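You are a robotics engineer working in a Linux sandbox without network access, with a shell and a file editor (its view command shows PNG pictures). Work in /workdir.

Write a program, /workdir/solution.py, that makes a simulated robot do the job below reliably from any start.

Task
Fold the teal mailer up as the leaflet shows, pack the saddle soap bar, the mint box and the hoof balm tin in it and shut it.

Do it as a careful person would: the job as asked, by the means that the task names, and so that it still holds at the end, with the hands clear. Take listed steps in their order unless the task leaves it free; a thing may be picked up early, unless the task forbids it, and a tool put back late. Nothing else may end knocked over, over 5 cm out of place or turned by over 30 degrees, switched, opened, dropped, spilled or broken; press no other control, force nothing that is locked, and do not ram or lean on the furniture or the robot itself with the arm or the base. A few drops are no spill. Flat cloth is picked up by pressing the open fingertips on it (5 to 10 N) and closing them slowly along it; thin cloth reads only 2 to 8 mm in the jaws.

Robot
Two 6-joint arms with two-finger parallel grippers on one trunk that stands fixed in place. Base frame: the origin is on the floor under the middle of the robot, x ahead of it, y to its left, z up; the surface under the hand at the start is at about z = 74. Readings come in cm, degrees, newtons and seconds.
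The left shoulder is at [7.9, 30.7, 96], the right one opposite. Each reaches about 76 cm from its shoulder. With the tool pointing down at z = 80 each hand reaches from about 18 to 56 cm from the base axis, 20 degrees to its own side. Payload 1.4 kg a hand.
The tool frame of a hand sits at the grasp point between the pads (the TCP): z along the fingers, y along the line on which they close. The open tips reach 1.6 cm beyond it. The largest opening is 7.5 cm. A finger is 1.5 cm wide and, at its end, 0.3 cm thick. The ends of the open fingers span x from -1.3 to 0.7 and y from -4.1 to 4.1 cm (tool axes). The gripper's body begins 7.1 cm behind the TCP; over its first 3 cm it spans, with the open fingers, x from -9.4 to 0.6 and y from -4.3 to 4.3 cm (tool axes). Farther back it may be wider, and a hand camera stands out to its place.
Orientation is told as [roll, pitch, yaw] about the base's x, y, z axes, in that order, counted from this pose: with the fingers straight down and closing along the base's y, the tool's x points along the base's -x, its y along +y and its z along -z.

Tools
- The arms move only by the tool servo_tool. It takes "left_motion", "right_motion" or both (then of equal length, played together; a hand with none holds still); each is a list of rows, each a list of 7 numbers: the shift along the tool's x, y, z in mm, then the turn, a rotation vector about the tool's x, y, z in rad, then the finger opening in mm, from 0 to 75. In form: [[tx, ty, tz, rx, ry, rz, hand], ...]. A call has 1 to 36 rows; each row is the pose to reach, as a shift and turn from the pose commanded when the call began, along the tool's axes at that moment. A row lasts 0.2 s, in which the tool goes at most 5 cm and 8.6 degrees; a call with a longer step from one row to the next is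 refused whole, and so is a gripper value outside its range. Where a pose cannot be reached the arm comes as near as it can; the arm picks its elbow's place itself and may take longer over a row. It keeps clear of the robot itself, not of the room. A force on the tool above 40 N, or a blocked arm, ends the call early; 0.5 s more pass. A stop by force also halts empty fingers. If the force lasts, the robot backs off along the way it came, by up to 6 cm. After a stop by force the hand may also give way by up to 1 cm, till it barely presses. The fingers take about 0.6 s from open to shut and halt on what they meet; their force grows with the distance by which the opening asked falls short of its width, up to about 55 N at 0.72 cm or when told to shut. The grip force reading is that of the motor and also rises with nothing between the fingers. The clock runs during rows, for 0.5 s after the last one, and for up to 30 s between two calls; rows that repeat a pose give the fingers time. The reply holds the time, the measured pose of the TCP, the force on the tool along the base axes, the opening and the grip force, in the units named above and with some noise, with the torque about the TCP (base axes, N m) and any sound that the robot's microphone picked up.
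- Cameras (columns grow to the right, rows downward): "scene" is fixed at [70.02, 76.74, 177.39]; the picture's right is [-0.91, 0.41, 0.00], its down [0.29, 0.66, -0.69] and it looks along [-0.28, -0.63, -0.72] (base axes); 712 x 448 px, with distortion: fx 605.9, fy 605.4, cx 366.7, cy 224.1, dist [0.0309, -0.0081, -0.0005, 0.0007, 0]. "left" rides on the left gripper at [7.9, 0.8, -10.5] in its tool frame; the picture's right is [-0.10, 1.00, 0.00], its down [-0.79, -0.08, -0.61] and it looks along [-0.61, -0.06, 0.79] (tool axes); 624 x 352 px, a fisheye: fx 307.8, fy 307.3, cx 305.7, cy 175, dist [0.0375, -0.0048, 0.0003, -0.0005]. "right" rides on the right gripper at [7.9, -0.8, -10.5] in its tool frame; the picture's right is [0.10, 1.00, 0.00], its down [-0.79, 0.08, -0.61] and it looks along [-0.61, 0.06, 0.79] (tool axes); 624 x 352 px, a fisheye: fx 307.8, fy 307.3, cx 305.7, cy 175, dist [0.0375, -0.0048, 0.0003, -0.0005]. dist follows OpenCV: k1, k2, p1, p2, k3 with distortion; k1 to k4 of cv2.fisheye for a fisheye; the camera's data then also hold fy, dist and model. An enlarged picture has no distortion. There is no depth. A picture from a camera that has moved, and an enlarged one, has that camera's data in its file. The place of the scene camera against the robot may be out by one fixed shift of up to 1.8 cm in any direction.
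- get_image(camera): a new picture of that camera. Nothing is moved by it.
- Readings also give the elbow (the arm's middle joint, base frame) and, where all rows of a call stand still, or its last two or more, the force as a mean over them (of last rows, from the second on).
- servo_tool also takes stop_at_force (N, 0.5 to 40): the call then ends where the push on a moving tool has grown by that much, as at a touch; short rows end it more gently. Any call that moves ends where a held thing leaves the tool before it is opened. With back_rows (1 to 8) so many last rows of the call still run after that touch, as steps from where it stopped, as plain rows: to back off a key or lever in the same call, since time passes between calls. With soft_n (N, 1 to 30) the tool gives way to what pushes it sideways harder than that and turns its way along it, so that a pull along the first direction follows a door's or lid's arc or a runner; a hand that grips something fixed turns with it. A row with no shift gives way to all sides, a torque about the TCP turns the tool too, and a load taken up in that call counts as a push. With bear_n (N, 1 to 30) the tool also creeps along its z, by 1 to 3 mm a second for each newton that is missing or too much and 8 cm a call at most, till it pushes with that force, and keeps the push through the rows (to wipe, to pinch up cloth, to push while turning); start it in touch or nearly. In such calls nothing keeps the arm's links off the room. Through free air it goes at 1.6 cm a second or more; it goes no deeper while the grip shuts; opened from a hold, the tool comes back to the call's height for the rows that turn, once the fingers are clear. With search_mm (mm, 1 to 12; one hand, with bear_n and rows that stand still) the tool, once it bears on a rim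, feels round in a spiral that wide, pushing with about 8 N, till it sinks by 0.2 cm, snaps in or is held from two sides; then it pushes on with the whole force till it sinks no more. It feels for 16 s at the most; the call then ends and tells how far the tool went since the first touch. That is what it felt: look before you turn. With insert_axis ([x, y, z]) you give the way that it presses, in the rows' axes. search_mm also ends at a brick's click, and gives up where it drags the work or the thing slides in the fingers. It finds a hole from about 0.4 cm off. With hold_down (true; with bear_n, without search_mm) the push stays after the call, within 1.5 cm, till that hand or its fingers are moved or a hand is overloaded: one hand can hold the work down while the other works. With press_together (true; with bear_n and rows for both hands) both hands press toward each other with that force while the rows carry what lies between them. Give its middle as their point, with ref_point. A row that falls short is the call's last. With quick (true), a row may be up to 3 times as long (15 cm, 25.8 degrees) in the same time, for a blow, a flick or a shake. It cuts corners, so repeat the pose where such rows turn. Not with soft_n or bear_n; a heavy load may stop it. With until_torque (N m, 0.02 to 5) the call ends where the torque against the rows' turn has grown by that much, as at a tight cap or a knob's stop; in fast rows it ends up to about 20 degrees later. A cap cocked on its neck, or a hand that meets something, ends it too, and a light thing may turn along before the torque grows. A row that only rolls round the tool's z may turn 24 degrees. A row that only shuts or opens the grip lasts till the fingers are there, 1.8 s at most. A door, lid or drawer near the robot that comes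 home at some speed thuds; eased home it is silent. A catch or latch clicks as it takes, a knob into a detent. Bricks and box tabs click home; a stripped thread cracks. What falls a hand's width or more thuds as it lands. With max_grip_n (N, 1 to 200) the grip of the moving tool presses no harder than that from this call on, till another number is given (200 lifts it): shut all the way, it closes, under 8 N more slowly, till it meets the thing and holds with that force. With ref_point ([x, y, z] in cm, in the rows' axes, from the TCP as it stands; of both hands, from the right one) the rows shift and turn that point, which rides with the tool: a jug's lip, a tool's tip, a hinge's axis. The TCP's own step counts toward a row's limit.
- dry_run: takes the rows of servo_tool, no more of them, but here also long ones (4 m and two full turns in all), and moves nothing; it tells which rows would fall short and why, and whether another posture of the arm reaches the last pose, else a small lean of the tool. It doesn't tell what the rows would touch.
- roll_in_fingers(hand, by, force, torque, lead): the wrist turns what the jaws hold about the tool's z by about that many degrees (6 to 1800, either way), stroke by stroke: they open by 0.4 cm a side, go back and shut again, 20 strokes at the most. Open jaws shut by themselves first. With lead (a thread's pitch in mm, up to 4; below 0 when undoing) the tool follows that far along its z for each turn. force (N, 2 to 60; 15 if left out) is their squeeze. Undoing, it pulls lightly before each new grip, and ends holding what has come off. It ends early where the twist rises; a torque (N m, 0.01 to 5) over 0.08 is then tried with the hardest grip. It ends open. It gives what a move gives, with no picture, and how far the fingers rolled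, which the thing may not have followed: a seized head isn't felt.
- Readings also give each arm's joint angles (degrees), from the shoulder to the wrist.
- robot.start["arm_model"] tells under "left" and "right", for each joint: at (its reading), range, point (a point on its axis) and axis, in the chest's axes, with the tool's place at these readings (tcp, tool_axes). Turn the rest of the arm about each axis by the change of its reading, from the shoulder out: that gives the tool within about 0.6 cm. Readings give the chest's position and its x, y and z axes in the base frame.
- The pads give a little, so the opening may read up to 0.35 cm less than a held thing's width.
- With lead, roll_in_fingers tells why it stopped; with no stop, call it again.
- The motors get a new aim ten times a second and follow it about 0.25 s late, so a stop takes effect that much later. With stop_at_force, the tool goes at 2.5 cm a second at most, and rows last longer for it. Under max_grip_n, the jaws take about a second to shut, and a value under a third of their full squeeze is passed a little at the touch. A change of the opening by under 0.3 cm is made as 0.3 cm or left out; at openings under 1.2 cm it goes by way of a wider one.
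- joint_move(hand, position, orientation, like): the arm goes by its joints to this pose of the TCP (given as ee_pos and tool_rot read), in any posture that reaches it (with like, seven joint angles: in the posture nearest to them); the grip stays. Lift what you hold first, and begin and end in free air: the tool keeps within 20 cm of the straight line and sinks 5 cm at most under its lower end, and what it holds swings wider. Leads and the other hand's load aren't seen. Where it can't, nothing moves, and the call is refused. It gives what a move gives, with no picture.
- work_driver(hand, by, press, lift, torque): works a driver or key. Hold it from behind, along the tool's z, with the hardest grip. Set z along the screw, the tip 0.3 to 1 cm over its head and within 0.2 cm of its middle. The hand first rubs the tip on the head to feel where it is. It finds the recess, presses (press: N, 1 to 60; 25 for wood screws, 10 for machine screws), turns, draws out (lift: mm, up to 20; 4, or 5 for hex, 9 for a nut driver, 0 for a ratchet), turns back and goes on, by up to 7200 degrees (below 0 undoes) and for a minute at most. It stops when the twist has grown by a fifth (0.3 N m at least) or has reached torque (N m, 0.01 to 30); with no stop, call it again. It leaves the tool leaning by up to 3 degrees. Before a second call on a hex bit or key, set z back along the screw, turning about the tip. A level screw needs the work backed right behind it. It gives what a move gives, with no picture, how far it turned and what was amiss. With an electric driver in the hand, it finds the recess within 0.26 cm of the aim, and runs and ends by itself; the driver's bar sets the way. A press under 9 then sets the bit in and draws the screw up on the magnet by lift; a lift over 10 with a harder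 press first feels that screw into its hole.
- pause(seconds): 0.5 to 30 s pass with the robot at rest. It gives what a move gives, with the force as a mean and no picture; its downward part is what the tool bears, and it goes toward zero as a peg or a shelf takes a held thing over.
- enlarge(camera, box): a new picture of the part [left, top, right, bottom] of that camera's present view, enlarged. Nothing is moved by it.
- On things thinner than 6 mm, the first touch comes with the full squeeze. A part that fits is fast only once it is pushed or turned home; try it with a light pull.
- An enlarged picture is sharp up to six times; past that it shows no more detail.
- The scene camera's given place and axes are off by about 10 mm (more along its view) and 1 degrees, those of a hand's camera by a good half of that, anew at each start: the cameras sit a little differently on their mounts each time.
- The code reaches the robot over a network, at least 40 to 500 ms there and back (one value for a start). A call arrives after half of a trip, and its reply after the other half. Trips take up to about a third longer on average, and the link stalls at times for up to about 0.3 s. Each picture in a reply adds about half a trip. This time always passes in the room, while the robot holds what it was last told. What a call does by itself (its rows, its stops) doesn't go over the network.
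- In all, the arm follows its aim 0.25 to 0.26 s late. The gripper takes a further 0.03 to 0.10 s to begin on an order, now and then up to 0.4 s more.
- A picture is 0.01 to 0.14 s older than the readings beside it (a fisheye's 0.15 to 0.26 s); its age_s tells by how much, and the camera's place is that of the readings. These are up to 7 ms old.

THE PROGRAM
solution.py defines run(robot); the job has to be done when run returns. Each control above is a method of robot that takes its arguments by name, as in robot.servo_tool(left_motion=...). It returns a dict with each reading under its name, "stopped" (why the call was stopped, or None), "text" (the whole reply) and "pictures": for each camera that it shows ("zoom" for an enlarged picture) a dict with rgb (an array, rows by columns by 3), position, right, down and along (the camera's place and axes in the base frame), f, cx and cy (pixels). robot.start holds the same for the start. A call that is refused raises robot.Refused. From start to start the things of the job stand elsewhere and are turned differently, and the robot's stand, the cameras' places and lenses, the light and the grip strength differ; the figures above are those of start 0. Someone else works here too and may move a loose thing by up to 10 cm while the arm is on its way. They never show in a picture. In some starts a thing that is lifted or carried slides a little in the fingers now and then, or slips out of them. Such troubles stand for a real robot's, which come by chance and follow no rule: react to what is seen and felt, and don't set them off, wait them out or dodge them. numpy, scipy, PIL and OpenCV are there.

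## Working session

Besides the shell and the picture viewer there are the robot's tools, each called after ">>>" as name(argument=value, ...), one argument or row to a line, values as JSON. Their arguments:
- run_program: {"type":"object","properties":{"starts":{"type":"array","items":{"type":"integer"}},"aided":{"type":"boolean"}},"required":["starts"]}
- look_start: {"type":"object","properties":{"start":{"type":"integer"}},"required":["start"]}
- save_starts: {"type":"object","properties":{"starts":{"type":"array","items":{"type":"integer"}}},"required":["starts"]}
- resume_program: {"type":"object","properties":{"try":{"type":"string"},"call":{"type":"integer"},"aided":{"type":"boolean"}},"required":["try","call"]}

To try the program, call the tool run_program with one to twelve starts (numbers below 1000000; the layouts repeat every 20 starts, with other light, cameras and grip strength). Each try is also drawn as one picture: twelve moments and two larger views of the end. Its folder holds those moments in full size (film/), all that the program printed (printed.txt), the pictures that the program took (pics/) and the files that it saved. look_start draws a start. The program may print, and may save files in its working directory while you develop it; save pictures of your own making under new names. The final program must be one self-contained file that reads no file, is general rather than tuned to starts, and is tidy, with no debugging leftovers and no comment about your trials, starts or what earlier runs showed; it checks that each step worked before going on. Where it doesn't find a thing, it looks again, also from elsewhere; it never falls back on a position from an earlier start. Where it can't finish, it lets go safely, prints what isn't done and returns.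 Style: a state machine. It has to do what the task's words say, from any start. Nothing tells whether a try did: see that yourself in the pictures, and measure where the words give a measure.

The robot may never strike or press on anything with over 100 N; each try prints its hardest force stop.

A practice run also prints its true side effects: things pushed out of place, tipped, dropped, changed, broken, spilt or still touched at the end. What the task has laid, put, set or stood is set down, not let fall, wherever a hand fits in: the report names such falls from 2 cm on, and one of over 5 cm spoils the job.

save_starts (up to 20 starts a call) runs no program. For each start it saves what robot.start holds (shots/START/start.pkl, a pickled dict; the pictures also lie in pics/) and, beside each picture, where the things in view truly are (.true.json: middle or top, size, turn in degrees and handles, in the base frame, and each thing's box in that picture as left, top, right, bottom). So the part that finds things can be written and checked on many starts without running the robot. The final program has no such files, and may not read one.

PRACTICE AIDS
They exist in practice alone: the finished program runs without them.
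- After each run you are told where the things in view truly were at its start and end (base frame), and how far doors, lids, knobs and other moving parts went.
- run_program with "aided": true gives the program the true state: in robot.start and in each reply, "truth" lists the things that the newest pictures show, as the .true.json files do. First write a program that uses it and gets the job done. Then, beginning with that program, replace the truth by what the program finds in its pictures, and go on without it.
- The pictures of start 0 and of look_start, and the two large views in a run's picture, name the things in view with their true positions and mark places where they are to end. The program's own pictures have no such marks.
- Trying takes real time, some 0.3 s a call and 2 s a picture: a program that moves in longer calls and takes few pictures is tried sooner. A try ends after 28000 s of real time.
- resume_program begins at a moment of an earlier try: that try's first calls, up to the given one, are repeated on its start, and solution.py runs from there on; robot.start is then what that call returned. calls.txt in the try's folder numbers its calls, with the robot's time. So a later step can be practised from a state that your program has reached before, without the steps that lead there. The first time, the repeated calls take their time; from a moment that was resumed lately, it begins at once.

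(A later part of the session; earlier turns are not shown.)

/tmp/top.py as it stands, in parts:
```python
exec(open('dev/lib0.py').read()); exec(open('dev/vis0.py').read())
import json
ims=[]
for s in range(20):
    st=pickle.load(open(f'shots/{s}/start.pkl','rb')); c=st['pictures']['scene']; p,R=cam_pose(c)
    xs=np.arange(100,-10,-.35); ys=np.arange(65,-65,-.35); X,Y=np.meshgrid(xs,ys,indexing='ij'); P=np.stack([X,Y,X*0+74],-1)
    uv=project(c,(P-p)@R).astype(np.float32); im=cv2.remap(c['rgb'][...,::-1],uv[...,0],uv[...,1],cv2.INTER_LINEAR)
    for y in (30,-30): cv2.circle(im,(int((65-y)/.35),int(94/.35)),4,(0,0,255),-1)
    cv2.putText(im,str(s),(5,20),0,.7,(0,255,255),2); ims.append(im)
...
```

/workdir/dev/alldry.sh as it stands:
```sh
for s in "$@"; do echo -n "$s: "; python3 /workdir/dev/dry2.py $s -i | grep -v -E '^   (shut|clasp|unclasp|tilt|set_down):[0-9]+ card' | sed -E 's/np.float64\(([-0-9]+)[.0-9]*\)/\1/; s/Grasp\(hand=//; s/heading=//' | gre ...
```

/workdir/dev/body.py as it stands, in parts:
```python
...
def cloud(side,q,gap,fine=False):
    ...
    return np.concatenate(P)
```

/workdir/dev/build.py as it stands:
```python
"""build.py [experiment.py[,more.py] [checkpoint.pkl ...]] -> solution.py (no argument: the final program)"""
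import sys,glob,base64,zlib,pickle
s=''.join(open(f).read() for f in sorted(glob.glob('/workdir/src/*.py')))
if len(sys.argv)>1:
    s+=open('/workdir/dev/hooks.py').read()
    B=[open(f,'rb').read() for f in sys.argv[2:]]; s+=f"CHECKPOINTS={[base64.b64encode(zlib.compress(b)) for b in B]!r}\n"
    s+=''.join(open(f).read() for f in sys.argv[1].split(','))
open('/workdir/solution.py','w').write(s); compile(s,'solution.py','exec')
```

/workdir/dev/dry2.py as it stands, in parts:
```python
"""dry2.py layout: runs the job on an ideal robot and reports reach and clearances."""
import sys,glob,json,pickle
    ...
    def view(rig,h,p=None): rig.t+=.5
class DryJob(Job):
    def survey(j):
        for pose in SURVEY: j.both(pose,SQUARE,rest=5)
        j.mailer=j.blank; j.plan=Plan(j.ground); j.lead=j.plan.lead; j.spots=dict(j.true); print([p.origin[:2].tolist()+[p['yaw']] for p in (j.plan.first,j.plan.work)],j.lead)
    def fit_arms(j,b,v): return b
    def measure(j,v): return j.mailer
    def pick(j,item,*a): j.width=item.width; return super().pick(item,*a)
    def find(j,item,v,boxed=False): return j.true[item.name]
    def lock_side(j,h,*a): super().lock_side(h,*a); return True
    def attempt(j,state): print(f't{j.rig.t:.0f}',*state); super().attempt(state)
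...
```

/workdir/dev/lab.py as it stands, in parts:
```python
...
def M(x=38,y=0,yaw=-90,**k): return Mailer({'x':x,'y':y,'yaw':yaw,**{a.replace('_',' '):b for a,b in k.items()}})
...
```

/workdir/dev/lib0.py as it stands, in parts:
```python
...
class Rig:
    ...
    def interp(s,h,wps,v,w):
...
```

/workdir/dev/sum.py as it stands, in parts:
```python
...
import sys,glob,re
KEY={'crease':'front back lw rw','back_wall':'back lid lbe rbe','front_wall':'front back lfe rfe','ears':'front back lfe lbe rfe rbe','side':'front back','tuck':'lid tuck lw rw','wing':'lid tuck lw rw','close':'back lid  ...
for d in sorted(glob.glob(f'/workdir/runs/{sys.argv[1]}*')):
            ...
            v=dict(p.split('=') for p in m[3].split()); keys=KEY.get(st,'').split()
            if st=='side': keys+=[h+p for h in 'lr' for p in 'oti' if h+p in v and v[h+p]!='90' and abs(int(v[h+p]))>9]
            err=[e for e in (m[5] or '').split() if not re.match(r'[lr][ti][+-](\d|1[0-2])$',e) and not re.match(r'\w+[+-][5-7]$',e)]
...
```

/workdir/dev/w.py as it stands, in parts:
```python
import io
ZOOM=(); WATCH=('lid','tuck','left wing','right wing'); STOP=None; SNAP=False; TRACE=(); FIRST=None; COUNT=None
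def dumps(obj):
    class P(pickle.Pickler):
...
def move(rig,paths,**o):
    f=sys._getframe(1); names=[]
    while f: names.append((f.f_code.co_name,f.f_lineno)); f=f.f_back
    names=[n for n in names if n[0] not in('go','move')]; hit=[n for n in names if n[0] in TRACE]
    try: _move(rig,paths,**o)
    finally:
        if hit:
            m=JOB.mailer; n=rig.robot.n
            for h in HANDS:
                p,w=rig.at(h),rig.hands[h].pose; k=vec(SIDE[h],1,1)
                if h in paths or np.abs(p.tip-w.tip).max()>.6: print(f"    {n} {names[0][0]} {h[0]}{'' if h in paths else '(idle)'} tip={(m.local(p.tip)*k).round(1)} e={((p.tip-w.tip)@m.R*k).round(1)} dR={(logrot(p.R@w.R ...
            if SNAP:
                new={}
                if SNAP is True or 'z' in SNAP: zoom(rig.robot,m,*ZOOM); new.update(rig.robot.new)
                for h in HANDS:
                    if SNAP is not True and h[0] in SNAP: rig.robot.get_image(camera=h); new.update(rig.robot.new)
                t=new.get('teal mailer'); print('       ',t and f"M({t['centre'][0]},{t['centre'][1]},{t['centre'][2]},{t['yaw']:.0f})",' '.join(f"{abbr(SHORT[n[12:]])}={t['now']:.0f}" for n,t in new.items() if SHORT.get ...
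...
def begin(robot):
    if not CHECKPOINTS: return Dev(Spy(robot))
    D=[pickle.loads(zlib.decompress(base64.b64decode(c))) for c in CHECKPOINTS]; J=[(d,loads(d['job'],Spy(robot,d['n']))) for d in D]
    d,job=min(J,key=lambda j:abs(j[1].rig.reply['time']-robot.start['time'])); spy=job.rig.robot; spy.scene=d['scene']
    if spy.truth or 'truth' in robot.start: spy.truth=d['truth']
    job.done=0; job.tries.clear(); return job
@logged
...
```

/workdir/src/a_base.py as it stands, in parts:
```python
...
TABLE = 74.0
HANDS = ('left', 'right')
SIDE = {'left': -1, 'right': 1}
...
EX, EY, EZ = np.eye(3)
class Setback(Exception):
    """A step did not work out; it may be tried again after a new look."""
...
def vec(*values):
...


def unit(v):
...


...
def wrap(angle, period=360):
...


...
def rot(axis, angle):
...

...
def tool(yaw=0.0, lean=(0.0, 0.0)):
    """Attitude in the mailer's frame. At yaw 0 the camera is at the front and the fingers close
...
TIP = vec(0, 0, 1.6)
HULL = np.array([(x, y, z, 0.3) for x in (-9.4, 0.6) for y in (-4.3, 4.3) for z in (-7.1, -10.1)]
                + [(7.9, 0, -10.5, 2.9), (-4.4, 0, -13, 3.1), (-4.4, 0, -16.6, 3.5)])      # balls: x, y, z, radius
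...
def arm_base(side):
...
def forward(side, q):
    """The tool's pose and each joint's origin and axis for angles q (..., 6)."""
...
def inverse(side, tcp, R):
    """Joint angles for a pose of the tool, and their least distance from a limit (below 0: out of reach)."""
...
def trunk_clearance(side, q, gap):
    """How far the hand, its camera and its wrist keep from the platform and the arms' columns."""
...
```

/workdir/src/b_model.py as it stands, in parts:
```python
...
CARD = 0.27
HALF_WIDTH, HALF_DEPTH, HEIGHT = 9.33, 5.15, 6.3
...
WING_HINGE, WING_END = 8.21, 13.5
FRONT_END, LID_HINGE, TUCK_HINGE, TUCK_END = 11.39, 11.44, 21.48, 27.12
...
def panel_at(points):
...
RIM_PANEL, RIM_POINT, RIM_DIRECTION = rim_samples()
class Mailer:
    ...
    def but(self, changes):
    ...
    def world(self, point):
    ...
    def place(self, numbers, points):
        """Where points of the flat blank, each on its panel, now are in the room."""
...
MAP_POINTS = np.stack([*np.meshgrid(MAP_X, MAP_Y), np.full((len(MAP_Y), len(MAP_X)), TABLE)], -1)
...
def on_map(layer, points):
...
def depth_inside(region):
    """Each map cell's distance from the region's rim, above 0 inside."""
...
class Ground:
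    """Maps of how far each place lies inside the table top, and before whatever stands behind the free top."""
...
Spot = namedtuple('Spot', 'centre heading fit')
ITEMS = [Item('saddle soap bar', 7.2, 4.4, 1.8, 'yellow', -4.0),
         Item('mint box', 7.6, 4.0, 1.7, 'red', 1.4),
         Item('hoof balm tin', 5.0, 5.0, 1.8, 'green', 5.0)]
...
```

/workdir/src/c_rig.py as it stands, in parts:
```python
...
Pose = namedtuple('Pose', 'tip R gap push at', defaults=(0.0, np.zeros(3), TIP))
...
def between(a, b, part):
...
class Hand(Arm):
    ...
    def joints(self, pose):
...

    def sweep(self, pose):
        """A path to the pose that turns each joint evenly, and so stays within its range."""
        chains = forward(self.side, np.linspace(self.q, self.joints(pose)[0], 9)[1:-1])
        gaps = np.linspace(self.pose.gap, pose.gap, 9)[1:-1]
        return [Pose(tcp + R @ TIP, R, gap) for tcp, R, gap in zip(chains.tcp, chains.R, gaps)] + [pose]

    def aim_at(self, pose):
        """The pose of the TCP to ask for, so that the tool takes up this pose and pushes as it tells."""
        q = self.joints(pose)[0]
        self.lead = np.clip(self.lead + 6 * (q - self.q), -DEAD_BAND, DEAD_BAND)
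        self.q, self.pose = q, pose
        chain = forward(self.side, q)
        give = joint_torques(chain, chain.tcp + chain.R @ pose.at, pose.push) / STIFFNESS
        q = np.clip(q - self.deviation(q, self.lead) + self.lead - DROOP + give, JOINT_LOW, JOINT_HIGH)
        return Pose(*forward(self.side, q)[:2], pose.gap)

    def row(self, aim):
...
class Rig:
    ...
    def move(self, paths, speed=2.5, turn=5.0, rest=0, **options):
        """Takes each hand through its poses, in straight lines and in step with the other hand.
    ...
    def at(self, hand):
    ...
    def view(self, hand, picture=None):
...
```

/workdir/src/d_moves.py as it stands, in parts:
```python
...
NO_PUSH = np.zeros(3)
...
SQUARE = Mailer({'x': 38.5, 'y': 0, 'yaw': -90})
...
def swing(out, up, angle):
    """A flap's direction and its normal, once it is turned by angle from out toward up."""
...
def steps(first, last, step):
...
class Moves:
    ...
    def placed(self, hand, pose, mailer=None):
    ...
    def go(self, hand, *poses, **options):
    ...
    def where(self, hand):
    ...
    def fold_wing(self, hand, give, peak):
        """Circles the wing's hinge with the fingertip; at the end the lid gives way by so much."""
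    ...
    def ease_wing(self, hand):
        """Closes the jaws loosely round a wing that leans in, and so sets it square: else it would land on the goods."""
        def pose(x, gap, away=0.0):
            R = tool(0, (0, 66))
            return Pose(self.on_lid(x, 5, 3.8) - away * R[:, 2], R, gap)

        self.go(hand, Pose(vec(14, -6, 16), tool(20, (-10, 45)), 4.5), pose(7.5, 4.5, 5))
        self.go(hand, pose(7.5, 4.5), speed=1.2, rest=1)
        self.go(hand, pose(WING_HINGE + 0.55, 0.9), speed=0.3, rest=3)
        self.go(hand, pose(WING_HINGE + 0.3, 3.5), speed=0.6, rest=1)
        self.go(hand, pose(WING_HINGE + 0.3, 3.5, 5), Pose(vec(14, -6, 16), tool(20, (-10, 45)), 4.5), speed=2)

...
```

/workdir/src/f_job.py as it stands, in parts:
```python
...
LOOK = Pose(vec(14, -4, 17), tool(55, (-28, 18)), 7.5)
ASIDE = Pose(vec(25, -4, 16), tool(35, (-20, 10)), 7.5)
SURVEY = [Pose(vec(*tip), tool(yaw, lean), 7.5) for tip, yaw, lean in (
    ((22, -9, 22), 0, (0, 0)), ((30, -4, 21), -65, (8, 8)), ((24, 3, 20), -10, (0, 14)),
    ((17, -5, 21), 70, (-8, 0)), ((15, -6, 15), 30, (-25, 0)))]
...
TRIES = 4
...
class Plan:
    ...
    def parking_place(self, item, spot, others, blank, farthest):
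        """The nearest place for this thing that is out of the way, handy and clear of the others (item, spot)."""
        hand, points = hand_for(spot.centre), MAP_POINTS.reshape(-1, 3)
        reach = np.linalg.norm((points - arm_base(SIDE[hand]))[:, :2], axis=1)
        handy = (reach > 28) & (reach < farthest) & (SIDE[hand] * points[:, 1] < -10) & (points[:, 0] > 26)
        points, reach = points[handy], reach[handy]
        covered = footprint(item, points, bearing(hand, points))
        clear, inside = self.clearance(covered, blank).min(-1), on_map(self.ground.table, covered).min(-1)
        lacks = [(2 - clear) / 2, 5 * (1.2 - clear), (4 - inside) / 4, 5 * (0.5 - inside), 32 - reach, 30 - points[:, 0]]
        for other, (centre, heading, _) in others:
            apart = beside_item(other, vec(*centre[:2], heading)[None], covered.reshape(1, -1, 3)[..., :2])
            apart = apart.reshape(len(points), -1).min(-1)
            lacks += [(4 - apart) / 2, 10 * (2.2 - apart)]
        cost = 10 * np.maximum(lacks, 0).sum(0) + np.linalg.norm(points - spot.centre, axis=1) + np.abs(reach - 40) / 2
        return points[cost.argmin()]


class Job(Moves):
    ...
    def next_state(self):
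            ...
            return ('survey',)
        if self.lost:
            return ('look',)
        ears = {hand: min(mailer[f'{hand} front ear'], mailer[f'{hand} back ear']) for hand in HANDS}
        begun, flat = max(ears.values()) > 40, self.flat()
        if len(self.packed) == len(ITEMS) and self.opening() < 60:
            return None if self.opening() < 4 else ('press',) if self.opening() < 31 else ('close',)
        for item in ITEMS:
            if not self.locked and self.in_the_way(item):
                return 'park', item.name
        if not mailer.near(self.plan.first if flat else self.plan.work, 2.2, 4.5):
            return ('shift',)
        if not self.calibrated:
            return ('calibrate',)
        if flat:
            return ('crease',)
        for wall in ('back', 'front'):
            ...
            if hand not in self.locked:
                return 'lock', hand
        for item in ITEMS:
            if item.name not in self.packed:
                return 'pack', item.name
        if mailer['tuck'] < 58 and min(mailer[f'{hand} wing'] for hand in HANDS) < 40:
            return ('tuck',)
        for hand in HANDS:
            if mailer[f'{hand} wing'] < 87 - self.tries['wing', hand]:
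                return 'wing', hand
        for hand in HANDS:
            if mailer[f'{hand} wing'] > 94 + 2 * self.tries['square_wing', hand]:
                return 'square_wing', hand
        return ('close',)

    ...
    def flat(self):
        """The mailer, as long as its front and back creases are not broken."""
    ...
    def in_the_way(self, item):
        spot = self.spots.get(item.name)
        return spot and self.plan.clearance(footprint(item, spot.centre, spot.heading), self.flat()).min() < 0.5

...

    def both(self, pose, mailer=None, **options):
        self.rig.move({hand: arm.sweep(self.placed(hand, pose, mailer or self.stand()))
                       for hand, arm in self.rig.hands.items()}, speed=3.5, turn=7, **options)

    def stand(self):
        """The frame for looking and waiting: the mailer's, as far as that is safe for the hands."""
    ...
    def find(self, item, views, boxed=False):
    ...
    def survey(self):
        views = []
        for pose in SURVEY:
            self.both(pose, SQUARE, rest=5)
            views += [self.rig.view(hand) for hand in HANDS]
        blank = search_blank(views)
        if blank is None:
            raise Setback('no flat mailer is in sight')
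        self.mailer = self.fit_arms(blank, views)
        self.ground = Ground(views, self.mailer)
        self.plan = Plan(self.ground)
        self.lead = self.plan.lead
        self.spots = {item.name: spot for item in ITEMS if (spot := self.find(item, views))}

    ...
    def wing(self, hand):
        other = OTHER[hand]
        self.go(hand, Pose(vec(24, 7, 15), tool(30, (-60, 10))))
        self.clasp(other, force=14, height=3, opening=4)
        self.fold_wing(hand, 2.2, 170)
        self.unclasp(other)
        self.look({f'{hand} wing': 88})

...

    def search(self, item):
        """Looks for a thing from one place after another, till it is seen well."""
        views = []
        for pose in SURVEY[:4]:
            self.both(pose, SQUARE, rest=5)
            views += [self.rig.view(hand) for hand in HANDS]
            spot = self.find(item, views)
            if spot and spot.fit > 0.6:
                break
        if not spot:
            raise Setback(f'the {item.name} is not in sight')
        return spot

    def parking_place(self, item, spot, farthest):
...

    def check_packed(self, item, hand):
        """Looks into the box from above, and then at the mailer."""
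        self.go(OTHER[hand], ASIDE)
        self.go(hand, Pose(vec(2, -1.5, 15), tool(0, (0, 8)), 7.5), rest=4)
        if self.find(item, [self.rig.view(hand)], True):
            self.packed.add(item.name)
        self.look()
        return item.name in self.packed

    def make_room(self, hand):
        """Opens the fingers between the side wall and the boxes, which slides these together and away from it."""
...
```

```bash
cd /workdir; cp -r src /tmp/src_109; cat > src/e_items.py <<'E'


# ---------------------------------------------------------------- finding a way

GRIP_FORCE = 10
GRIP_HEIGHT = 0.6       # of the fingertips above what the thing lies on
CARRY_HEIGHT = 2.8
LEANS = (12, 20, 28, 35)
NO_LOAD = np.zeros((0, 4))
Grasp = namedtuple('Grasp', 'hand heading lean gap')


def over(centre, grasp, height, gap, back=0.0):
    """The pose at a thing that lies along the heading, with the tips leaning that way; back is along the fingers."""
    R = rot(EZ, grasp.heading - 90) @ tool(0, (0, grasp.lean))
    return Pose(vec(*centre[:2], TABLE + GRIP_HEIGHT + height) - back * R[:, 2], R, gap)


def bearing(hand, point):
    """The direction from the arm's foot to the point."""
    x, y, _ = (point - arm_base(SIDE[hand])).T
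    return np.degrees(np.arctan2(y, x))


def hand_for(point):
    return 'left' if point[1] > 0 else 'right'


def footprint(item, centre, heading):
    """Points all over a thing that lies there."""
    grid = np.array([(x * item.length, y * item.width, 0) for x in np.linspace(-0.5, 0.5, 5) for y in (-0.5, 0, 0.5)])
    return centre[..., None, :] + grid @ rot(EZ, -heading)


def card_samples(step=1.2):
    """Points all over the card: panel number and place on the flat blank."""
    ticks = np.arange(-TUCK_END, TUCK_END, step)
    grid = np.array([(x, y, CARD / 2) for x in ticks for y in ticks])
    grid = grid[panel_at(grid) >= 0]
    return np.r_[panel_at(grid), RIM_PANEL[::4]], np.vstack([grid, RIM_POINT[::4]])


CARD_PANEL, CARD_POINT = card_samples()


def hand_balls(gap):
    fingers = [(x, y * (gap / 2 + 0.7 * radius), z, radius) for y in (-1, 1)
               for x, z, radius in ((-0.2, 1.2, 0.4), (-0.5, -0.4, 0.7), (-1.1, -2.4, 0.9), (-2.6, -4.6, 1))]
    return np.vstack([HULL, fingers, [(x, y, -8.6, 1.5) for x in (-7.9, -4.4, -0.9) for y in (-2.8, 2.8)], (3.2, 0, -12, 0.8)])


def line(first, last):
    return [between(first, last, part) for part in steps(0, 1, 2.5 / max(np.linalg.norm(last.tip - first.tip), 2.5))[1:]]


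class Surroundings:
    """What a hand has to keep clear of: the mailer, loose things and whatever stands behind the free table top."""

    def __init__(self, arms, mailer, spots, ground):
        self.arms, self.ground = arms, ground
        self.tree = KDTree(np.vstack([mailer.place(CARD_PANEL, CARD_POINT)] + [
            footprint(item, spot.centre + item.height * EZ, spot.heading) for item, spot in spots.items()]))

    def clearance(self, poses, load=NO_LOAD):
        """How far the hand and its load (balls in the tool's frame) keep clear in each pose."""
        balls = np.array([np.vstack([hand_balls(pose.gap), load]) for pose in poses])
        centres = np.array([pose.tip + (own[:, :3] - TIP) @ pose.R.T for pose, own in zip(poses, balls)])
        behind = on_map(self.ground.room, centres) + 1 + 0.3 * (centres[..., 2] - TABLE)
        return (np.minimum(self.tree.query(centres)[0], behind) - balls[..., 3]).min(1)

    def ease(self, hand, poses):
        return min(self.arms[hand].ease(*poses), 4 * (self.clearance(poses).min() - 0.6), 12)

    def route(self, hand, goal, lowest=0.0, load=NO_LOAD):
        """A clear path to goal: the direct one, or else one by way of higher up and farther out."""
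        arm = self.arms[hand]

        def path(height, out_first, out_last):
            first, last = (pose._replace(tip=vec(*pose.tip[:2], max(pose.tip[2], TABLE + height)) - out * arm.side * EY)
                           for pose, out in ((arm.pose, out_first), (goal, out_last)))
            return [first, *arm.sweep(last, first), goal]

        def cost(detour):
            corners = path(*detour)
            poses = [pose for leg in zip([arm.pose] + corners, corners) for pose in line(*leg)]
            lack = np.maximum(2.5 - self.clearance(poses, load), 0)
            return (lack ** 2).sum() + 5 * max(-arm.ease(*corners[:-1]), 0) + np.dot(detour, (0.5 if len(load) else 0.15, 0.15, 0.15))

        if cost((lowest, 0, 0)) - 0.5 * lowest < 1:
            return path(lowest, 0, 0)
        return path(*min(((lowest + rise, *outs) for rise in (0, 6, 12, 20)
                          for outs in ((0, 0), (8, 0), (0, 8), (8, 8), (16, 0), (16, 16))), key=cost))

    def grasp(self, item, spot, leans):
        """The handiest way to grip the thing where it lies, or None."""
        hand = hand_for(spot.centre)
        outward = bearing(hand, spot.centre)
        headings = outward + np.arange(-90, 91, 30) if item.length == item.width else spot.heading + vec(0, 180)

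        def merit(grasp):
            ease = self.ease(hand, [over(spot.centre, grasp, rise, grasp.gap, back)
                                    for rise, back in ((0, 0), (0, 8), (4, 0), (5, 8))])
            return ease + 2 * grasp.gap - grasp.lean / 10 - abs(wrap(grasp.heading - outward)) / 30 if ease > 0 else -np.inf

        best = max((Grasp(hand, heading, lean, gap) for heading in headings for lean in leans
                    for gap in (7.5, item.width + 1.6)), key=merit)
        return best if np.isfinite(merit(best)) else None

    def slide(self, item, spot, leans):
        """A clear way along which to slide the thing, if may be to where it can be gripped."""
        def cost(way):
            covered = footprint(item, spot.centre + np.outer(np.linspace(0.25, 1, 4), way), spot.heading)
            lack = (np.maximum(2 - self.tree.query(covered + item.height / 2 * EZ)[0].min(1), 0).sum()
                    + 3 * max(2 - on_map(self.ground.table, covered[-1]).min(), 0))
            goal = spot.centre + way
            reach = np.linalg.norm((goal - arm_base(SIDE[hand_for(goal)]))[:2])
            return 10 * lack + abs(reach - 42) + 15 * (lack > 1 or not self.grasp(item, spot._replace(centre=goal), leans))

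        return min((length * swing(EX, EY, angle)[0] for length in (6, 12) for angle in range(0, 360, 24)), key=cost)


# ---------------------------------------------------------------- carrying

class Carrier:
    """Takes the loose things up, carries them and sets them down."""

    def __init__(self, rig):
        self.rig = rig

    def travel(self, hand, path):
        self.rig.move({hand: path}, speed=3.5, turn=7, rest=4)

    def hover(self, grasp, spot, around):
        self.travel(grasp.hand, around.route(grasp.hand, over(spot.centre, grasp, 0, grasp.gap, 8), 11))

    def reach_round(self, grasp, spot):
        self.rig.move({grasp.hand: [over(spot.centre, grasp, 0, grasp.gap, back) for back in (2.5, 1.5, 0.9, 0.4, 0)]},
                      speed=1.4, rest=3)

    def back_off(self, hand):
        pose = self.rig.hands[hand].pose
        self.rig.move({hand: [pose._replace(tip=pose.tip + 3 * EZ - 4 * pose.R[:, 2])]}, rest=3)

    def take(self, item, grasp, spot):
        """Grips the thing and lifts it a little."""
        self.rig.move({grasp.hand: [over(spot.centre, grasp, 0, min(item.width + 2.2, grasp.gap))]}, speed=1.4)
        self.rig.move({grasp.hand: [over(spot.centre, grasp, 0, 0)]}, speed=4, rest=3, max_grip_n=GRIP_FORCE)
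        self.rig.laden = grasp.hand
        self.check_hold(item, grasp.hand)
        self.rig.move({grasp.hand: [over(spot.centre, grasp, CARRY_HEIGHT, 0)]}, speed=1.2)
        self.check_hold(item, grasp.hand)

    def check_hold(self, item, hand):
        if not -0.7 < self.rig.at(hand).gap - item.width < 0.5:
            raise Setback(f'the {item.name} is not in the fingers')

    def carry(self, item, grasp, centre, around):
        """Brings the held thing low over centre."""
        goal = over(centre, grasp, CARRY_HEIGHT, 0)
        load = (footprint(item, goal.tip, grasp.heading) - goal.tip) @ goal.R + TIP
        self.travel(grasp.hand, around.route(grasp.hand, goal, load=np.c_[load, np.full(len(load), 0.5)]))
        self.check_hold(item, grasp.hand)

    def set_down(self, item, grasp, centre, floor=0.0, slide=NO_PUSH):
        """Lowers the thing at centre, slides it on by so much, and lets go."""
        def pose(gap, rise=0.0, back=0.0, slid=1):
            return over(centre + slid * slide, grasp, floor + rise, gap, back)

        self.check_hold(item, grasp.hand)
        self.rig.move({grasp.hand: [pose(0, 2.5, slid=0), pose(0, 0.7, slid=0), pose(0, 0.4), pose(0),
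                                    pose(0)._replace(push=-1.5 * EZ)]}, speed=1, rest=2)
        self.rig.laden = None
        self.rig.move({grasp.hand: [pose(item.width + 0.9)]}, speed=4, rest=3)
        self.rig.move({grasp.hand: [pose(item.width + 0.9, 2.5), pose(item.width + 0.9, 2.5, 6)]}, speed=1.5, rest=4)

    def put_aside(self, hand):
        """Lowers what the hand may still hold till it lies on something, and lets go."""
        pose = self.rig.hands[hand].pose
        self.rig.laden = None
        if self.rig.at(hand).gap > 1:
            self.rig.move({hand: [pose._replace(tip=vec(*pose.tip[:2], TABLE + GRIP_HEIGHT))]}, speed=1, rest=2)

    def fetch(self, item, spot, way, around):
        """Slides a thing along that way under a fingertip; gives the hand that did it."""
        hand, top = hand_for(spot.centre), spot.centre + item.height * EZ

        def poses(R, start=top):
            return [Pose(start + 2 * EZ - 5 * R[:, 2], R), Pose(start + 2 * EZ, R), Pose(start, R, 0, -6 * EZ),
                    *(Pose(start + part * way, R, 0, 3 * unit(way) - 6 * EZ) for part in (0.05, 0.5, 1)),
                    Pose(start + way, R), Pose(start + way + 3 * EZ - 5 * R[:, 2], R)]

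        R = max((rot(EZ, bearing(hand, top) - 90) @ tool(yaw, (0, lean))
                 for lean in (15, 30, 0, 45, -15, 60) for yaw in (0, 60, -60, 90, -90)), key=lambda R: around.ease(hand, poses(R)))
        self.travel(hand, around.route(hand, poses(R)[0], 11))
        self.rig.move({hand: poses(R)[1:3]}, speed=0.6, rest=2)
        self.rig.move({hand: poses(R, vec(*top[:2], self.rig.at(hand).tip[2]))[3:]}, speed=0.8, rest=3)
        return hand
E
python3 - <<'E'
import re
p='/workdir/src/c_rig.py'; s=open(p).read()
s=s.replace('''    def sweep(self, pose):
        """A path to the pose that turns each joint evenly, and so stays within its range."""
        chains = forward(self.side, np.linspace(self.q, self.joints(pose)[0], 9)[1:-1])
        gaps = np.linspace(self.pose.gap, pose.gap, 9)[1:-1]
''','''    def sweep(self, pose, start=None):
        """A path to the pose that turns each joint evenly, and so stays within its range."""
        start = start or self.pose
        chains = forward(self.side, np.linspace(self.joints(start)[0], self.joints(pose)[0], 9)[1:-1])
        gaps = np.linspace(start.gap, pose.gap, 9)[1:-1]
''')
open(p,'w').write(s)
p='/workdir/src/f_job.py'; s=open(p).read()
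s=s.replace('''        """The nearest place for this thing that is out of the way, handy and clear of the others (item, spot)."""''','''        """The nearest place for this thing that is out of the way, handy and clear of the others."""''')
s=s.replace("for other, (centre, heading, _) in others:","for other, (centre, heading, _) in others.items():")
s=s.replace("if not self.locked and self.in_the_way(item):","if not self.locked and self.tries['park', item.name] < TRIES and self.in_the_way(item):")
s=s.replace("spot = self.spots.get(item.name)\n","spot = self.spots.get(item)\n")
s=s.replace('''    def both(self, pose, mailer=None, **options):
        self.rig.move({hand: arm.sweep(self.placed(hand, pose, mailer or self.stand()))
                       for hand, arm in self.rig.hands.items()}, speed=3.5, turn=7, **options)
''','''    def others(self, item):
        return {other: spot for other, spot in self.spots.items() if other != item}

    def around(self, item=None):
        return Surroundings(self.rig.hands, self.mailer, self.others(item), self.ground)

    def both(self, pose, mailer=None, **options):
        goals = {hand: self.placed(hand, pose, mailer or self.stand()) for hand in HANDS}
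        self.rig.move({hand: self.around().route(hand, goal) if self.ground else self.rig.hands[hand].sweep(goal)
                       for hand, goal in goals.items()}, speed=3.5, turn=7, **options)
''')
s=s.replace("self.spots = {item.name: spot for item","self.spots = {item: spot for item")
a=s.index("    def search(self, item):"); b=s.index("    def check_packed")
s=s[:a]+'''    def locate(self, item, hand=None):
        """Looks for a thing with this hand's camera, and then from one place after another till it is seen well."""
        self.spots.pop(item, None)
        spot, views = hand and self.find(item, [self.rig.view(hand)]), []
        for pose in SURVEY[:4]:
            if spot and spot.fit > 0.6:
                break
            self.both(pose, SQUARE, rest=5)
            views += [self.rig.view(hand) for hand in HANDS]
            spot = self.find(item, views) or spot
        if not spot:
            raise Setback(f'the {item.name} is not in sight')
        self.spots[item] = spot
        return spot

    def look_closely(self, item, grasp, tolerance):
        """Whether the hand's camera finds the thing where the grasp expects it (None: nowhere); and the grasp set right."""
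        found = self.find(item, [self.rig.view(grasp.hand)])
        if not found:
            return None, grasp
        shift, self.spots[item] = found.centre - self.spots[item].centre, found
        turn = wrap(found.heading - grasp.heading, 180) if item.length > item.width else 0
        return bool(np.linalg.norm(shift) < tolerance and abs(turn) < 12), grasp._replace(heading=grasp.heading + turn)

    def pick(self, item, leans=LEANS):
        """Finds the thing, brings it within reach if need be, and takes it once a close look agrees."""
        misses = 0
        self.both(ASIDE)
        for _ in range(7):
            spot, around = self.spots.get(item) or self.locate(item), self.around(item)
            grasp = around.grasp(item, spot, leans)
            if grasp is None:
                self.locate(item, self.carrier.fetch(item, spot, around.slide(item, spot, leans), around))
                continue
            self.carrier.hover(grasp, spot, around)
            agreed, grasp = self.look_closely(item, grasp, 2.0)
            if agreed is None and misses < 2:
                misses += 1
                self.locate(item)
            elif agreed is not False:       # from low down the sheen may hide its colour; the grip will tell
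                self.carrier.reach_round(grasp, self.spots[item])
                agreed, grasp = self.look_closely(item, grasp, 1.2)
                if agreed is not False:
                    spot = self.spots.pop(item)
                    self.carrier.take(item, grasp, spot)
                    return grasp, spot
                self.carrier.back_off(grasp.hand)
        raise Setback(f'the {item.name} could not be taken')

    def park(self, name):
        item = next(item for item in ITEMS if item.name == name)
        grasp, spot = self.pick(item)
        goal = self.plan.parking_place(item, spot, self.others(item), self.flat(), 49 + min(grasp.lean, 15) / 3)
        grasp = grasp._replace(heading=bearing(grasp.hand, goal))
        self.carrier.carry(item, grasp, goal, self.around())
        self.carrier.set_down(item, grasp, goal)
        self.locate(item, grasp.hand)
        self.both(ASIDE)

    def pack(self, name):
        """The boxes go in side by side against the back wall, and the tin beside them, on the side that it comes from."""
        item = next(item for item in ITEMS if item.name == name)
        tin = item.length == item.width
        if not self.tin_hand:
            self.tin_hand = hand_for((self.spots.get(ITEMS[-1]) or self.locate(ITEMS[-1])).centre)
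        side = SIDE[self.tin_hand]
        if self.tries['pack', name] > 1 and self.check_packed(item, self.tin_hand):
            return
        if tin:
            self.make_room(self.tin_hand)
        grasp, _ = self.pick(item, LEANS[:2] if tin else LEANS)
        hand, mailer = grasp.hand, self.mailer
        grasp = grasp._replace(heading=mailer['yaw'] + 90 + 90 * side * tin)
        slot, beside = mailer.world(side * item.slot * EX), mailer.world(vec(19 * SIDE[hand], -1, 0))
        self.carrier.carry(item, grasp, beside, self.around())
        self.rig.move({hand: [over(place, grasp, HEIGHT + 1.8, 0) for place in (beside, slot)]}, rest=4)
        self.carrier.set_down(item, grasp, slot, CARD, mailer.R @ (-0.8 * side * EX if tin else 1.1 * EY))
        self.check_packed(item, hand)

'''+s[b:]
open(p,'w').write(s)
E
cat dev/lab.py; sed -n 1,12p dev/top.py; ls shots | tr '\n' ' '
```

```text
import glob,numpy as np
from scipy.spatial import cKDTree
exec(''.join(open(f).read() for f in sorted(glob.glob('/workdir/src/*.py')))); np.set_printoptions(precision=2,suppress=True,linewidth=200)
MV=Moves(None,None)
def M(x=38,y=0,yaw=-90,**k): return Mailer({'x':x,'y':y,'yaw':yaw,**{a.replace('_',' '):b for a,b in k.items()}})
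def margin(pose,m,hand='right',full=False):
    p=MV.placed(hand,pose,m); r=inverse(SIDE[hand],p.tip-p.R@TIP,p.R); return r if full else r[1]
exec(open('/workdir/dev/body.py').read())
_g=np.stack([*np.meshgrid(np.arange(-23,23,.3),np.arange(-12,28,.3))],-1).reshape(-1,2); _n=panel_at(_g); _g,_n=np.c_[_g[_n>=0],np.full((_n>=0).sum(),CARD/2)],_n[_n>=0]
def card_tree(m,skip=()):
    k=~np.isin(_n,[NAMES.index(a) for a in skip]); return cKDTree(m.place(_n[k],_g[k])),_n[k]
def room(c):
    k=c[:,4]<6; e=c[k]
    return (np.minimum(np.linalg.norm(np.maximum(np.abs(e[:,:3]-vec(0,0,80))-vec(17.3,43,5),0),axis=1),np.hypot(np.maximum(np.hypot(e[:,0]-6,np.abs(e[:,1])-30)-6.5,0),np.maximum(e[:,2]-98,0)))-e[:,3]*np.where(e[:,4]==4,1.28,1)).min()
def body(pose,m,hand='right',fine=True):
    p=MV.placed(hand,pose,m); q,mg=inverse(SIDE[hand],p.tip-p.R@TIP,p.R); return cloud(SIDE[hand],q,pose.gap,fine),mg
def clearance(pose,m,tree,hand='right',tip=False):
    c,_=body(pose,m,hand); H=c if tip else c[c[:,4]>0]
    d,j=tree[0].query(H[:,:3]); d=d-H[:,3]-CARD/2; i=d.argmin(); z=(H[:,2]-H[:,3]-TABLE).min()
    return (round(d[i],2),PART[int(H[i,4])],NAMES[tree[1][j[i]]]) if d[i]<z else (round(z,2),'','table')
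def apart(a,b):
    d,j=cKDTree(b[b[:,3]==0,:3]).query(a[:,:3]); r=(d-a[:,3]).min(); bb=b[b[:,3]>0]
    return min(r,(np.linalg.norm(a[:,None,:3]-bb[None,:,:3],axis=-1)-a[:,None,3]-bb[None,:,3]).min())
exec(open('/workdir/dev/lab.py').read())
import pickle,sys
sys.path.insert(0,'/workdir/dev'); from montage import montage
def start_views(s):
    st=pickle.load(open(f'/workdir/shots/{s}/start.pkl','rb'))
    class R: start=st
    rig=Rig(R); return rig,[rig.view(h,st['pictures'][h]) for h in HANDS]
if __name__=='__main__':
    ims=[]
    gx,gy=np.arange(85,5,-.25),np.arange(65,-65,-.25); G=np.stack([*np.meshgrid(gx,gy,indexing='ij'),np.full((len(gx),len(gy)),74.)],-1)
    for s in map(int,sys.argv[1:]):
        rig,V=start_views(s); m=search_blank(V); [fit_camera(v,m) for v in V]
0 1 10 11 12 13 14 15 16 17 18 19 2 3 4 5 6 7 8 9 
```

```bash
cd /workdir; python3 - <<'E'
p='/workdir/src/e_items.py'; s=open(p).read()
s=s.replace('''        self.tree = KDTree(np.vstack([mailer.place(CARD_PANEL, CARD_POINT)] + [
            footprint(item, spot.centre + item.height * EZ, spot.heading) for item, spot in spots.items()]))
''','''        self.tree = KDTree(np.vstack([mailer.place(CARD_PANEL, CARD_POINT)] + [
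            footprint(item, spot.centre + item.height * EZ, spot.heading) for item, spot in spots.items()]))

    def distance(self, points):
        distance, index = self.tree.query(points)
        return distance - 0.6 * (index < len(CARD_POINT))
''')
s=s.replace("np.minimum(self.tree.query(centres)[0], behind)","np.minimum(self.distance(centres), behind)")
s=s.replace("np.maximum(2 - self.tree.query(covered + item.height / 2 * EZ)[0].min(1), 0)","np.maximum(2 - self.distance(covered + item.height / 2 * EZ).min(1), 0)")
s=s.replace("ease + 2 * grasp.gap","ease + 3 * grasp.gap").replace("lack = np.maximum(2.5 - self.clearance","lack = np.maximum(2 - self.clearance")
open(p,'w').write(s)
p='/workdir/dev/dry2.py'; s=open(p).read()
a=s.index('class DryJob')
open('/workdir/dev/dry3.py','w').write(s[:a].replace('dry2.py layout: runs the job on an ideal robot and reports reach and clearances.','dry3.py seed count [park]: random things packed on an ideal robot')+'''
import time
class DryJob(Job):
    def look(j,e=None): j.mailer=j.mailer.but(e or {}); j.both(LOOK)
    def find(j,item,v,boxed=False): return j.true[item]
_set,_fetch,_route,_take=Carrier.set_down,Carrier.fetch,Surroundings.route,Carrier.take
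def set_down(c,item,g,centre,*a): _set(c,item,g,centre,*a); c.rig.job.true[item]=Spot(centre,g.heading,1)
def fetch(c,item,spot,way,ar): h=_fetch(c,item,spot,way,ar); c.rig.job.true[item]=spot._replace(centre=spot.centre+way); print('   fetched',spot.centre[:2],way[:2]); return h
def take(c,item,g,spot): print('   take',g.hand,np.array(g[1:])); c.rig.job.width=item.width; _take(c,item,g,spot)
def route(s,hand,goal,lowest=0,load=NO_LOAD):
    t=time.time(); r=_route(s,hand,goal,lowest,load); a=s.arms[hand].pose; d=np.r_[r[0].tip-a.tip,r[-2].tip-goal.tip][[1,2,4,5]]
    c=s.clearance([p for leg in zip([a]+r,r) for p in line(*leg)],load).min()
    if c<1 or abs(d[[0,2]]).max()>0 or max(r[0].tip[2]-max(a.tip[2],TABLE+lowest),0)>0: print('   route',sys._getframe(1).f_code.co_name,hand[0],d.round(),f'clear {c:.1f} {time.time()-t:.1f}s')
    return r
Carrier.set_down,Carrier.fetch,Surroundings.route,Carrier.take=set_down,fetch,route,take
def ground_for(edge,foot):
    g=Ground.__new__(Ground); u,v=MAP_POINTS[...,0],MAP_POINTS[...,1]; g.table=depth_inside((u>edge)&(u<foot+20*(np.abs(v)>22))&(np.abs(v)<54)); g.room=depth_inside(u<foot+20*(np.abs(v)>22)); return g
if __name__=='__main__':
  st=pickle.load(open('/workdir/shots/7/start.pkl','rb'))
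  class R: start=st; Refused=KeyError
  for seed in range(int(sys.argv[1]),int(sys.argv[1])+int(sys.argv[2])):
    rng=np.random.default_rng(seed); j=DryJob(R); j.rig.__class__=DryRig; j.rig.job=j; j.rig.last=''; j.ground=ground_for(14,rng.uniform(62,75))
    j.mailer=M(38.5,0,-90,front=89,back=90,lid=-48,left_wing=8,right_wing=8,**{f'{h} {p}':90 for h in HANDS for p in ('outer','top','inner','front ear','back ear')})
    item=ITEMS[rng.integers(3)]; side=-1 if item is ITEMS[2] else 1
    while 1:
        c=vec(rng.uniform(25,68),side*rng.uniform(8,42),TABLE); h=rng.uniform(0,180)
        if on_map(j.ground.table,c)>4 and not(abs(c[0]-38.5)<10 and abs(c[1])<14): break
    j.true={item:Spot(c,h,1)}; j.spots=dict(j.true); j.tin_hand='right'; j.rig.move({h:a.sweep(j.placed(h,LOOK,j.mailer)) for h,a in j.rig.hands.items()})
    print(seed,item.colour,c[:2].round(),round(h)); t=time.time(); j.attempt(('pack',item.name))
''')
E
export OMP_NUM_THREADS=1; time python3 dev/dry3.py 0 14 2>&1 | cut -c1-170 | grep -v "make_room\|set_down\|^   pack:.*card"
```

```text
0 red [27.  9.] 146
   fetched [26.76  8.56] [ 3.71 11.41]
   take left [326.39  12.     7.5 ]
1 green [ 31. -40.] 56
   take right [-52.14  12.     7.5 ]
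2 yellow [60. 11.] 108
   take left [288.02  35.     7.5 ]
   route carry l [8. 0. 0. 0.] clear 1.2 0.1s
3 yellow [59. 28.] 17
   take left [16.94 28.    7.5 ]
4 green [ 67. -11.] 109
   route fetch r [ 0.  0. -8.  5.] clear 1.1 0.1s
   fetch:1513 table -0.8@12/15 rcamera
   fetch:1514 table -0.8@0/32 rcamera
   fetched [ 66.98 -10.75] [-9.71 -7.05]
   take right [43.38 20.    7.5 ]
5 yellow [47. 18.] 10
   fetch:1513 table -0.8@12/15 lcamera
   fetch:1514 table -0.8@0/25 lcamera
   fetched [47.16 17.72] [-0.63  5.97]
   take left [ 9.71 12.    7.5 ]
6 red [41. 21.] 178
   take left [357.74  28.     7.5 ]
7 green [ 58. -16.] 54
   take right [15.32 20.    7.5 ]
   route carry r [-8.  0.  0.  0.] clear 2.0 0.1s
8 yellow [39. 35.] 157
   take left [336.58  12.     7.5 ]
9 green [ 51. -34.] 129
   take right [-5.64 12.    7.5 ]
10 yellow [61. 13.] 92
   fetch:1514 card 0.0@10/33 lbody/left wing
   fetched [60.62 13.08] [-11.74   2.49]
   take left [272.3  35.    7.5]
   take:1465 card 0.1@0/4 lfinger/left wing
   take:1468 card 0.4@0/3 lfinger/left wing
11 green [51. -9.] 27
   route fetch r [ 0.  0. -8.  5.] clear -0.6 0.1s
   fetch:1513 table -0.8@12/15 rcamera; card -0.1@12/15 rfinger/right wing
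   fetch:1514 table -0.8@0/32 rcamera; card -0.1@0/32 rfinger/right wing
   fetched [50.86 -8.98] [ -1.25 -11.93]
   take right [11.77 12.    7.5 ]
12 green [ 33. -14.] 63
   take right [60.37 20.    7.5 ]
   route carry r [-8.  0.  0.  0.] clear 2.3 0.1s
13 green [ 60. -17.] 14
   take right [13.68 20.    7.5 ]
real	0m22.181s
user	0m21.957s
sys	0m0.102s
```

```bash
cd /workdir; python3 - <<'E'
p='/workdir/src/e_items.py'; s=open(p).read()
a=s.index("def hand_balls"); b=s.index("def line(")
s=s[:a]+'''def hand_balls(gap):
    return np.vstack([HULL, [(x, y * (gap / 2 + 0.7 * radius), z, radius) for x, z, radius in FINGER for y in (-1, 1)],
                      [(x, y, -8.6, 1.5) for x in (-7.9, -4.4, -0.9) for y in (-2.8, 2.8)], (3.2, 0, -12, 0.8)])


'''+s[b:]
s=s.replace("NO_LOAD = np.zeros((0, 4))\n","""NO_LOAD = np.zeros((0, 4))
FINGER = [(-0.2, 1.2, 0.4), (-0.5, -0.4, 0.7), (-0.2, -2.4, 0.9), (-2, -2.4, 0.9), (-0.4, -4.6, 1), (-4.6, -4.6, 1), (-7.4, -6, 1)]
""")
s=s.replace('''        behind = on_map(self.ground.room, centres) + 1 + 0.3 * (centres[..., 2] - TABLE)
        return (np.minimum(self.distance(centres), behind) - balls[..., 3]).min(1)''','''        height = centres[..., 2] - TABLE
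        gaps = [self.distance(centres), on_map(self.ground.room, centres) + 1 + 0.3 * height,
                np.where(balls[..., 2] < -5, height - 0.5, np.inf)]
        return (np.min(gaps, 0) - balls[..., 3]).min(1)''')
open(p,'w').write(s)
E
export OMP_NUM_THREADS=1; (python3 dev/dry3.py 0 30 > /tmp/a.txt 2>&1 & python3 dev/dry3.py 30 30 >/tmp/b.txt 2>&1; wait); cat /tmp/a.txt /tmp/b.txt | cut -c1-150 | grep -v "make_room\|set_down\|^   pack:.*card" | python3 -c "
import sys,re
for b in re.split(r'\n(?=\d)',sys.stdin.read()):
    if re.search(r':\d\d\d| - |clear (-|0\.[0-4])|Error',b) or b.count('fetched')>1: print(b)
"
```

```text
4 green [ 67. -11.] 109
   route fetch r [ 0.  0. -8.  4.] clear -0.1 0.2s
   fetched [ 66.98 -10.75] [-9.71 -7.05]
   take right [43.38 20.    7.5 ]
   route carry r [-8.  0.  0.  0.] clear 2.1 0.2s
10 yellow [61. 13.] 92
   fetch:1516 card 0.0@10/33 lbody/left wing
   fetched [60.62 13.08] [-11.74   2.49]
   take left [272.3  35.    7.5]
   take:1467 card 0.1@0/4 lfinger/left wing
   take:1470 card 0.4@0/3 lfinger/left wing
   route carry l [8. 0. 0. 0.] clear 1.7 0.1s
11 green [51. -9.] 27
   route fetch r [ 0.  1.  0. 10.] clear -0.8 0.2s
   fetch:1515 card -0.1@12/15 rfinger/lid
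   fetch:1516 card -0.1@0/33 rfinger/right wing
   fetched [50.86 -8.98] [ -1.25 -11.93]
   take right [11.77 12.    7.5 ]
   route carry r [-8.  0.  0.  0.] clear 2.4 0.1s
21 red [56. 11.] 114
   fetch:1516 card 0.3@12/33 lbody/left wing
   fetched [55.52 11.03] [-9.71  7.05]
   take left [293.53  35.     7.5 ]
28 yellow [58.  9.] 9
   route fetch l [ 0.  1.  0. 10.] clear -0.6 0.1s
   fetch:1514 card 0.0@12/16 lfinger/left wing
   fetch:1515 card -0.4@12/15 lcamera/left wing
   fetch:1516 card -0.4@0/33 lcamera/left wing
   fetched [57.93  9.09] [-6.   10.39]
   route hover l [0. 3. 0. 3.] clear 0.9 0.0s
   take left [ 9.04 12.    7.5 ]
   route carry l [8. 0. 0. 0.] clear 2.5 0.1s
40 yellow [66. 10.] 124
   route fetch l [0. 0. 8. 4.] clear -1.0 0.1s
   fetched [65.5  10.03] [-9.71  7.05]
   take left [304.29  28.     7.5 ]
   route carry l [8. 0. 0. 0.] clear 2.8 0.1s
```

```bash
cd /workdir; cat > /tmp/t.py <<'E'
exec(open('/workdir/dev/recs.py').read())
class Rec(Moves):
    def go(s,hand,*poses,**o): s.log.append((sys._getframe(1).f_lineno,[s.placed(hand,p) for p in poses]))
class W:
    def wait(s,t): pass
for name,args,m in (('fold_ear',('right','front'),M(36.5,5.6,-90,front=90,back=80,right_front_ear=-20)),('fold_ear',('right','front'),M(38,0,-92,front=90,back=80,right_front_ear=-20)),('fold_ear',('left','front'),M(36,0,-90,front=90,back=80,left_front_ear=-20)),('bend_front_wall',('right',),M(35.7,-3,-90,front=20,back=88))):
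    r=Rec(W(),m); r.log=[]; getattr(r,name)(*args); side=SIDE[args[0]]
    for ln,ps in r.log[:3]:
        out=[]
        for p in ps[:5]:
            q,mg=inverse(side,p.tip-p.R@TIP,p.R); c=cloud(side,q,p.gap); k=c[:,4]<6; e=c[k]
            d=np.linalg.norm(np.maximum(np.abs(e[:,:3]-vec(0,0,80))-vec(17.3,43,5),0),axis=1)-e[:,3]
            out.append(f'{trunk_clearance(side,q,p.gap):.1f} {PART[int(e[d.argmin(),4])]}{e[d.argmin(),:3].round()}')
        print(name,args,ln,out)
E
python3 /tmp/t.py
```

```text
fold_ear ('right', 'front') 1101 ['-0.5 camera[ 20. -22.  85.]']
fold_ear ('right', 'front') 1102 ['-0.5 camera[ 20. -16.  81.]']
fold_ear ('right', 'front') 1103 ['1.1 camera[ 21. -17.  81.]', '1.7 camera[ 22. -17.  81.]', '2.3 camera[ 22. -17.  81.]', '2.9 camera[ 23. -18.  81.]', '3.4 camera[ 24. -17.  81.]']
fold_ear ('right', 'front') 1101 ['0.1 camera[ 20. -27.  85.]']
fold_ear ('right', 'front') 1102 ['0.3 camera[ 20. -21.  81.]']
fold_ear ('right', 'front') 1103 ['1.9 camera[ 22. -22.  81.]', '2.4 camera[ 23. -22.  81.]', '3.0 camera[ 23. -23.  81.]', '3.6 camera[ 24. -23.  81.]', '4.2 camera[ 24. -22.  81.]']
fold_ear ('left', 'front') 1101 ['-1.0 camera[19. 27. 85.]']
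fold_ear ('left', 'front') 1102 ['-1.0 camera[19. 21. 81.]']
fold_ear ('left', 'front') 1103 ['0.6 camera[21. 22. 81.]', '1.2 camera[21. 23. 81.]', '1.8 camera[22. 23. 81.]', '2.4 camera[23. 23. 81.]', '2.9 camera[23. 23. 81.]']
bend_front_wall ('right',) 1078 ['-0.1 body[ 17. -13.  84.]']
bend_front_wall ('right',) 1079 ['-0.3 body[17. -6. 85.]']
bend_front_wall ('right',) 1080 ['0.7 body[ 18. -11.  85.]', '0.7 body[ 18. -11.  85.]', '0.9 body[ 18. -11.  85.]', '1.3 body[ 19. -11.  85.]', '1.6 body[ 19. -12.  85.]']
```

```bash
cd /workdir; python3 - <<'E'
p='/workdir/src/c_rig.py'; s=open(p).read()
s=s.replace('''        return Pose(*forward(self.side, q)[:2], pose.gap)
''','''        tcp, R = forward(self.side, q)[:2]
        return Pose(tcp + max(0.3 - trunk_clearance(self.side, q, pose.gap), 0) * EX, R, pose.gap)
''')
open(p,'w').write(s)
p='/workdir/src/d_moves.py'; s=open(p).read()
s=s.replace("pose(WING_HINGE + 0.55, 0.9)","pose(WING_HINGE + 0.3, 0.9)").replace("pose(WING_HINGE + 0.3, 3.5","pose(WING_HINGE + 0.1, 3.5")
open(p,'w').write(s)
p='/workdir/src/f_job.py'; s=open(p).read()
s=s.replace("self.fold_wing(hand, 2.2, 170)","self.fold_wing(hand, np.interp(self.mailer['lid'], (-18, -6), (2.0, 2.8)), 170)")
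s=s.replace("< 87 - self.tries['wing', hand]:","< 87 - self.tries['wing', hand] / 3:").replace("> 94 + 2 * self.tries['square_wing', hand]","> 95 + 1.5 * self.tries['square_wing', hand]")
open(p,'w').write(s)
p='/workdir/dev/w.py'; s=open(p).read()
s=s.replace("job.done=0; job.tries.clear()","job.spots={next((i for i in ITEMS if i.name==k),k):v for k,v in job.spots.items()}; job.done=0; job.tries.clear()")
s=s.replace("            if SNAP:\n","            if SNAP and hit[0][0] not in QUIET:\n").replace("COUNT=None\n","COUNT=None; QUIET=()\n",1)
open(p,'w').write(s)
p='/workdir/dev/sum.py'; s=open(p).read()
s=s.replace("'calibrate':'','lock':''}","'calibrate':'','lock':'','square_wing':'lw rw'}").replace("'back_wall':'back lid lbe rbe','front_wall':'front back lfe rfe','ears':'front back lfe lbe rfe rbe'","'back_wall':'back lid','front_wall':'front back','ears':'back lfe lbe rfe rbe'")
s=s.replace("            if st=='side':","            if st=='ears': keys=[k for k in keys if k=='back' or 0<int(v.get(k,0))<86]\n            if st=='side':")
open(p,'w').write(s)
E
cat > dev/o.py <<'E'
TRACE=('fold_tuck','take_lid','lower_lid','press_lid','fetch','right_back_wall','fold_wing'); QUIET=('right_back_wall','fetch'); SNAP='zlr'; ZOOM=((0,3,10),15)
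E
python3 dev/build.py dev/w.py,dev/o.py; python3 dev/dry3.py 2 2
```

```text
2 yellow [60. 11.] 108
   take left [288.02  35.     6.  ]
   route carry l [16.  0.  0.  0.] clear 2.2 0.2s
   set_down:1494 card 0.2@0/4 lfinger/left inner
   set_down:1495 card 0.3@0/10 lfinger/left inner
3 yellow [59. 28.] 17
   take left [16.94 28.    7.5 ]
   set_down:1494 card 0.3@0/4 lfinger/left inner
```

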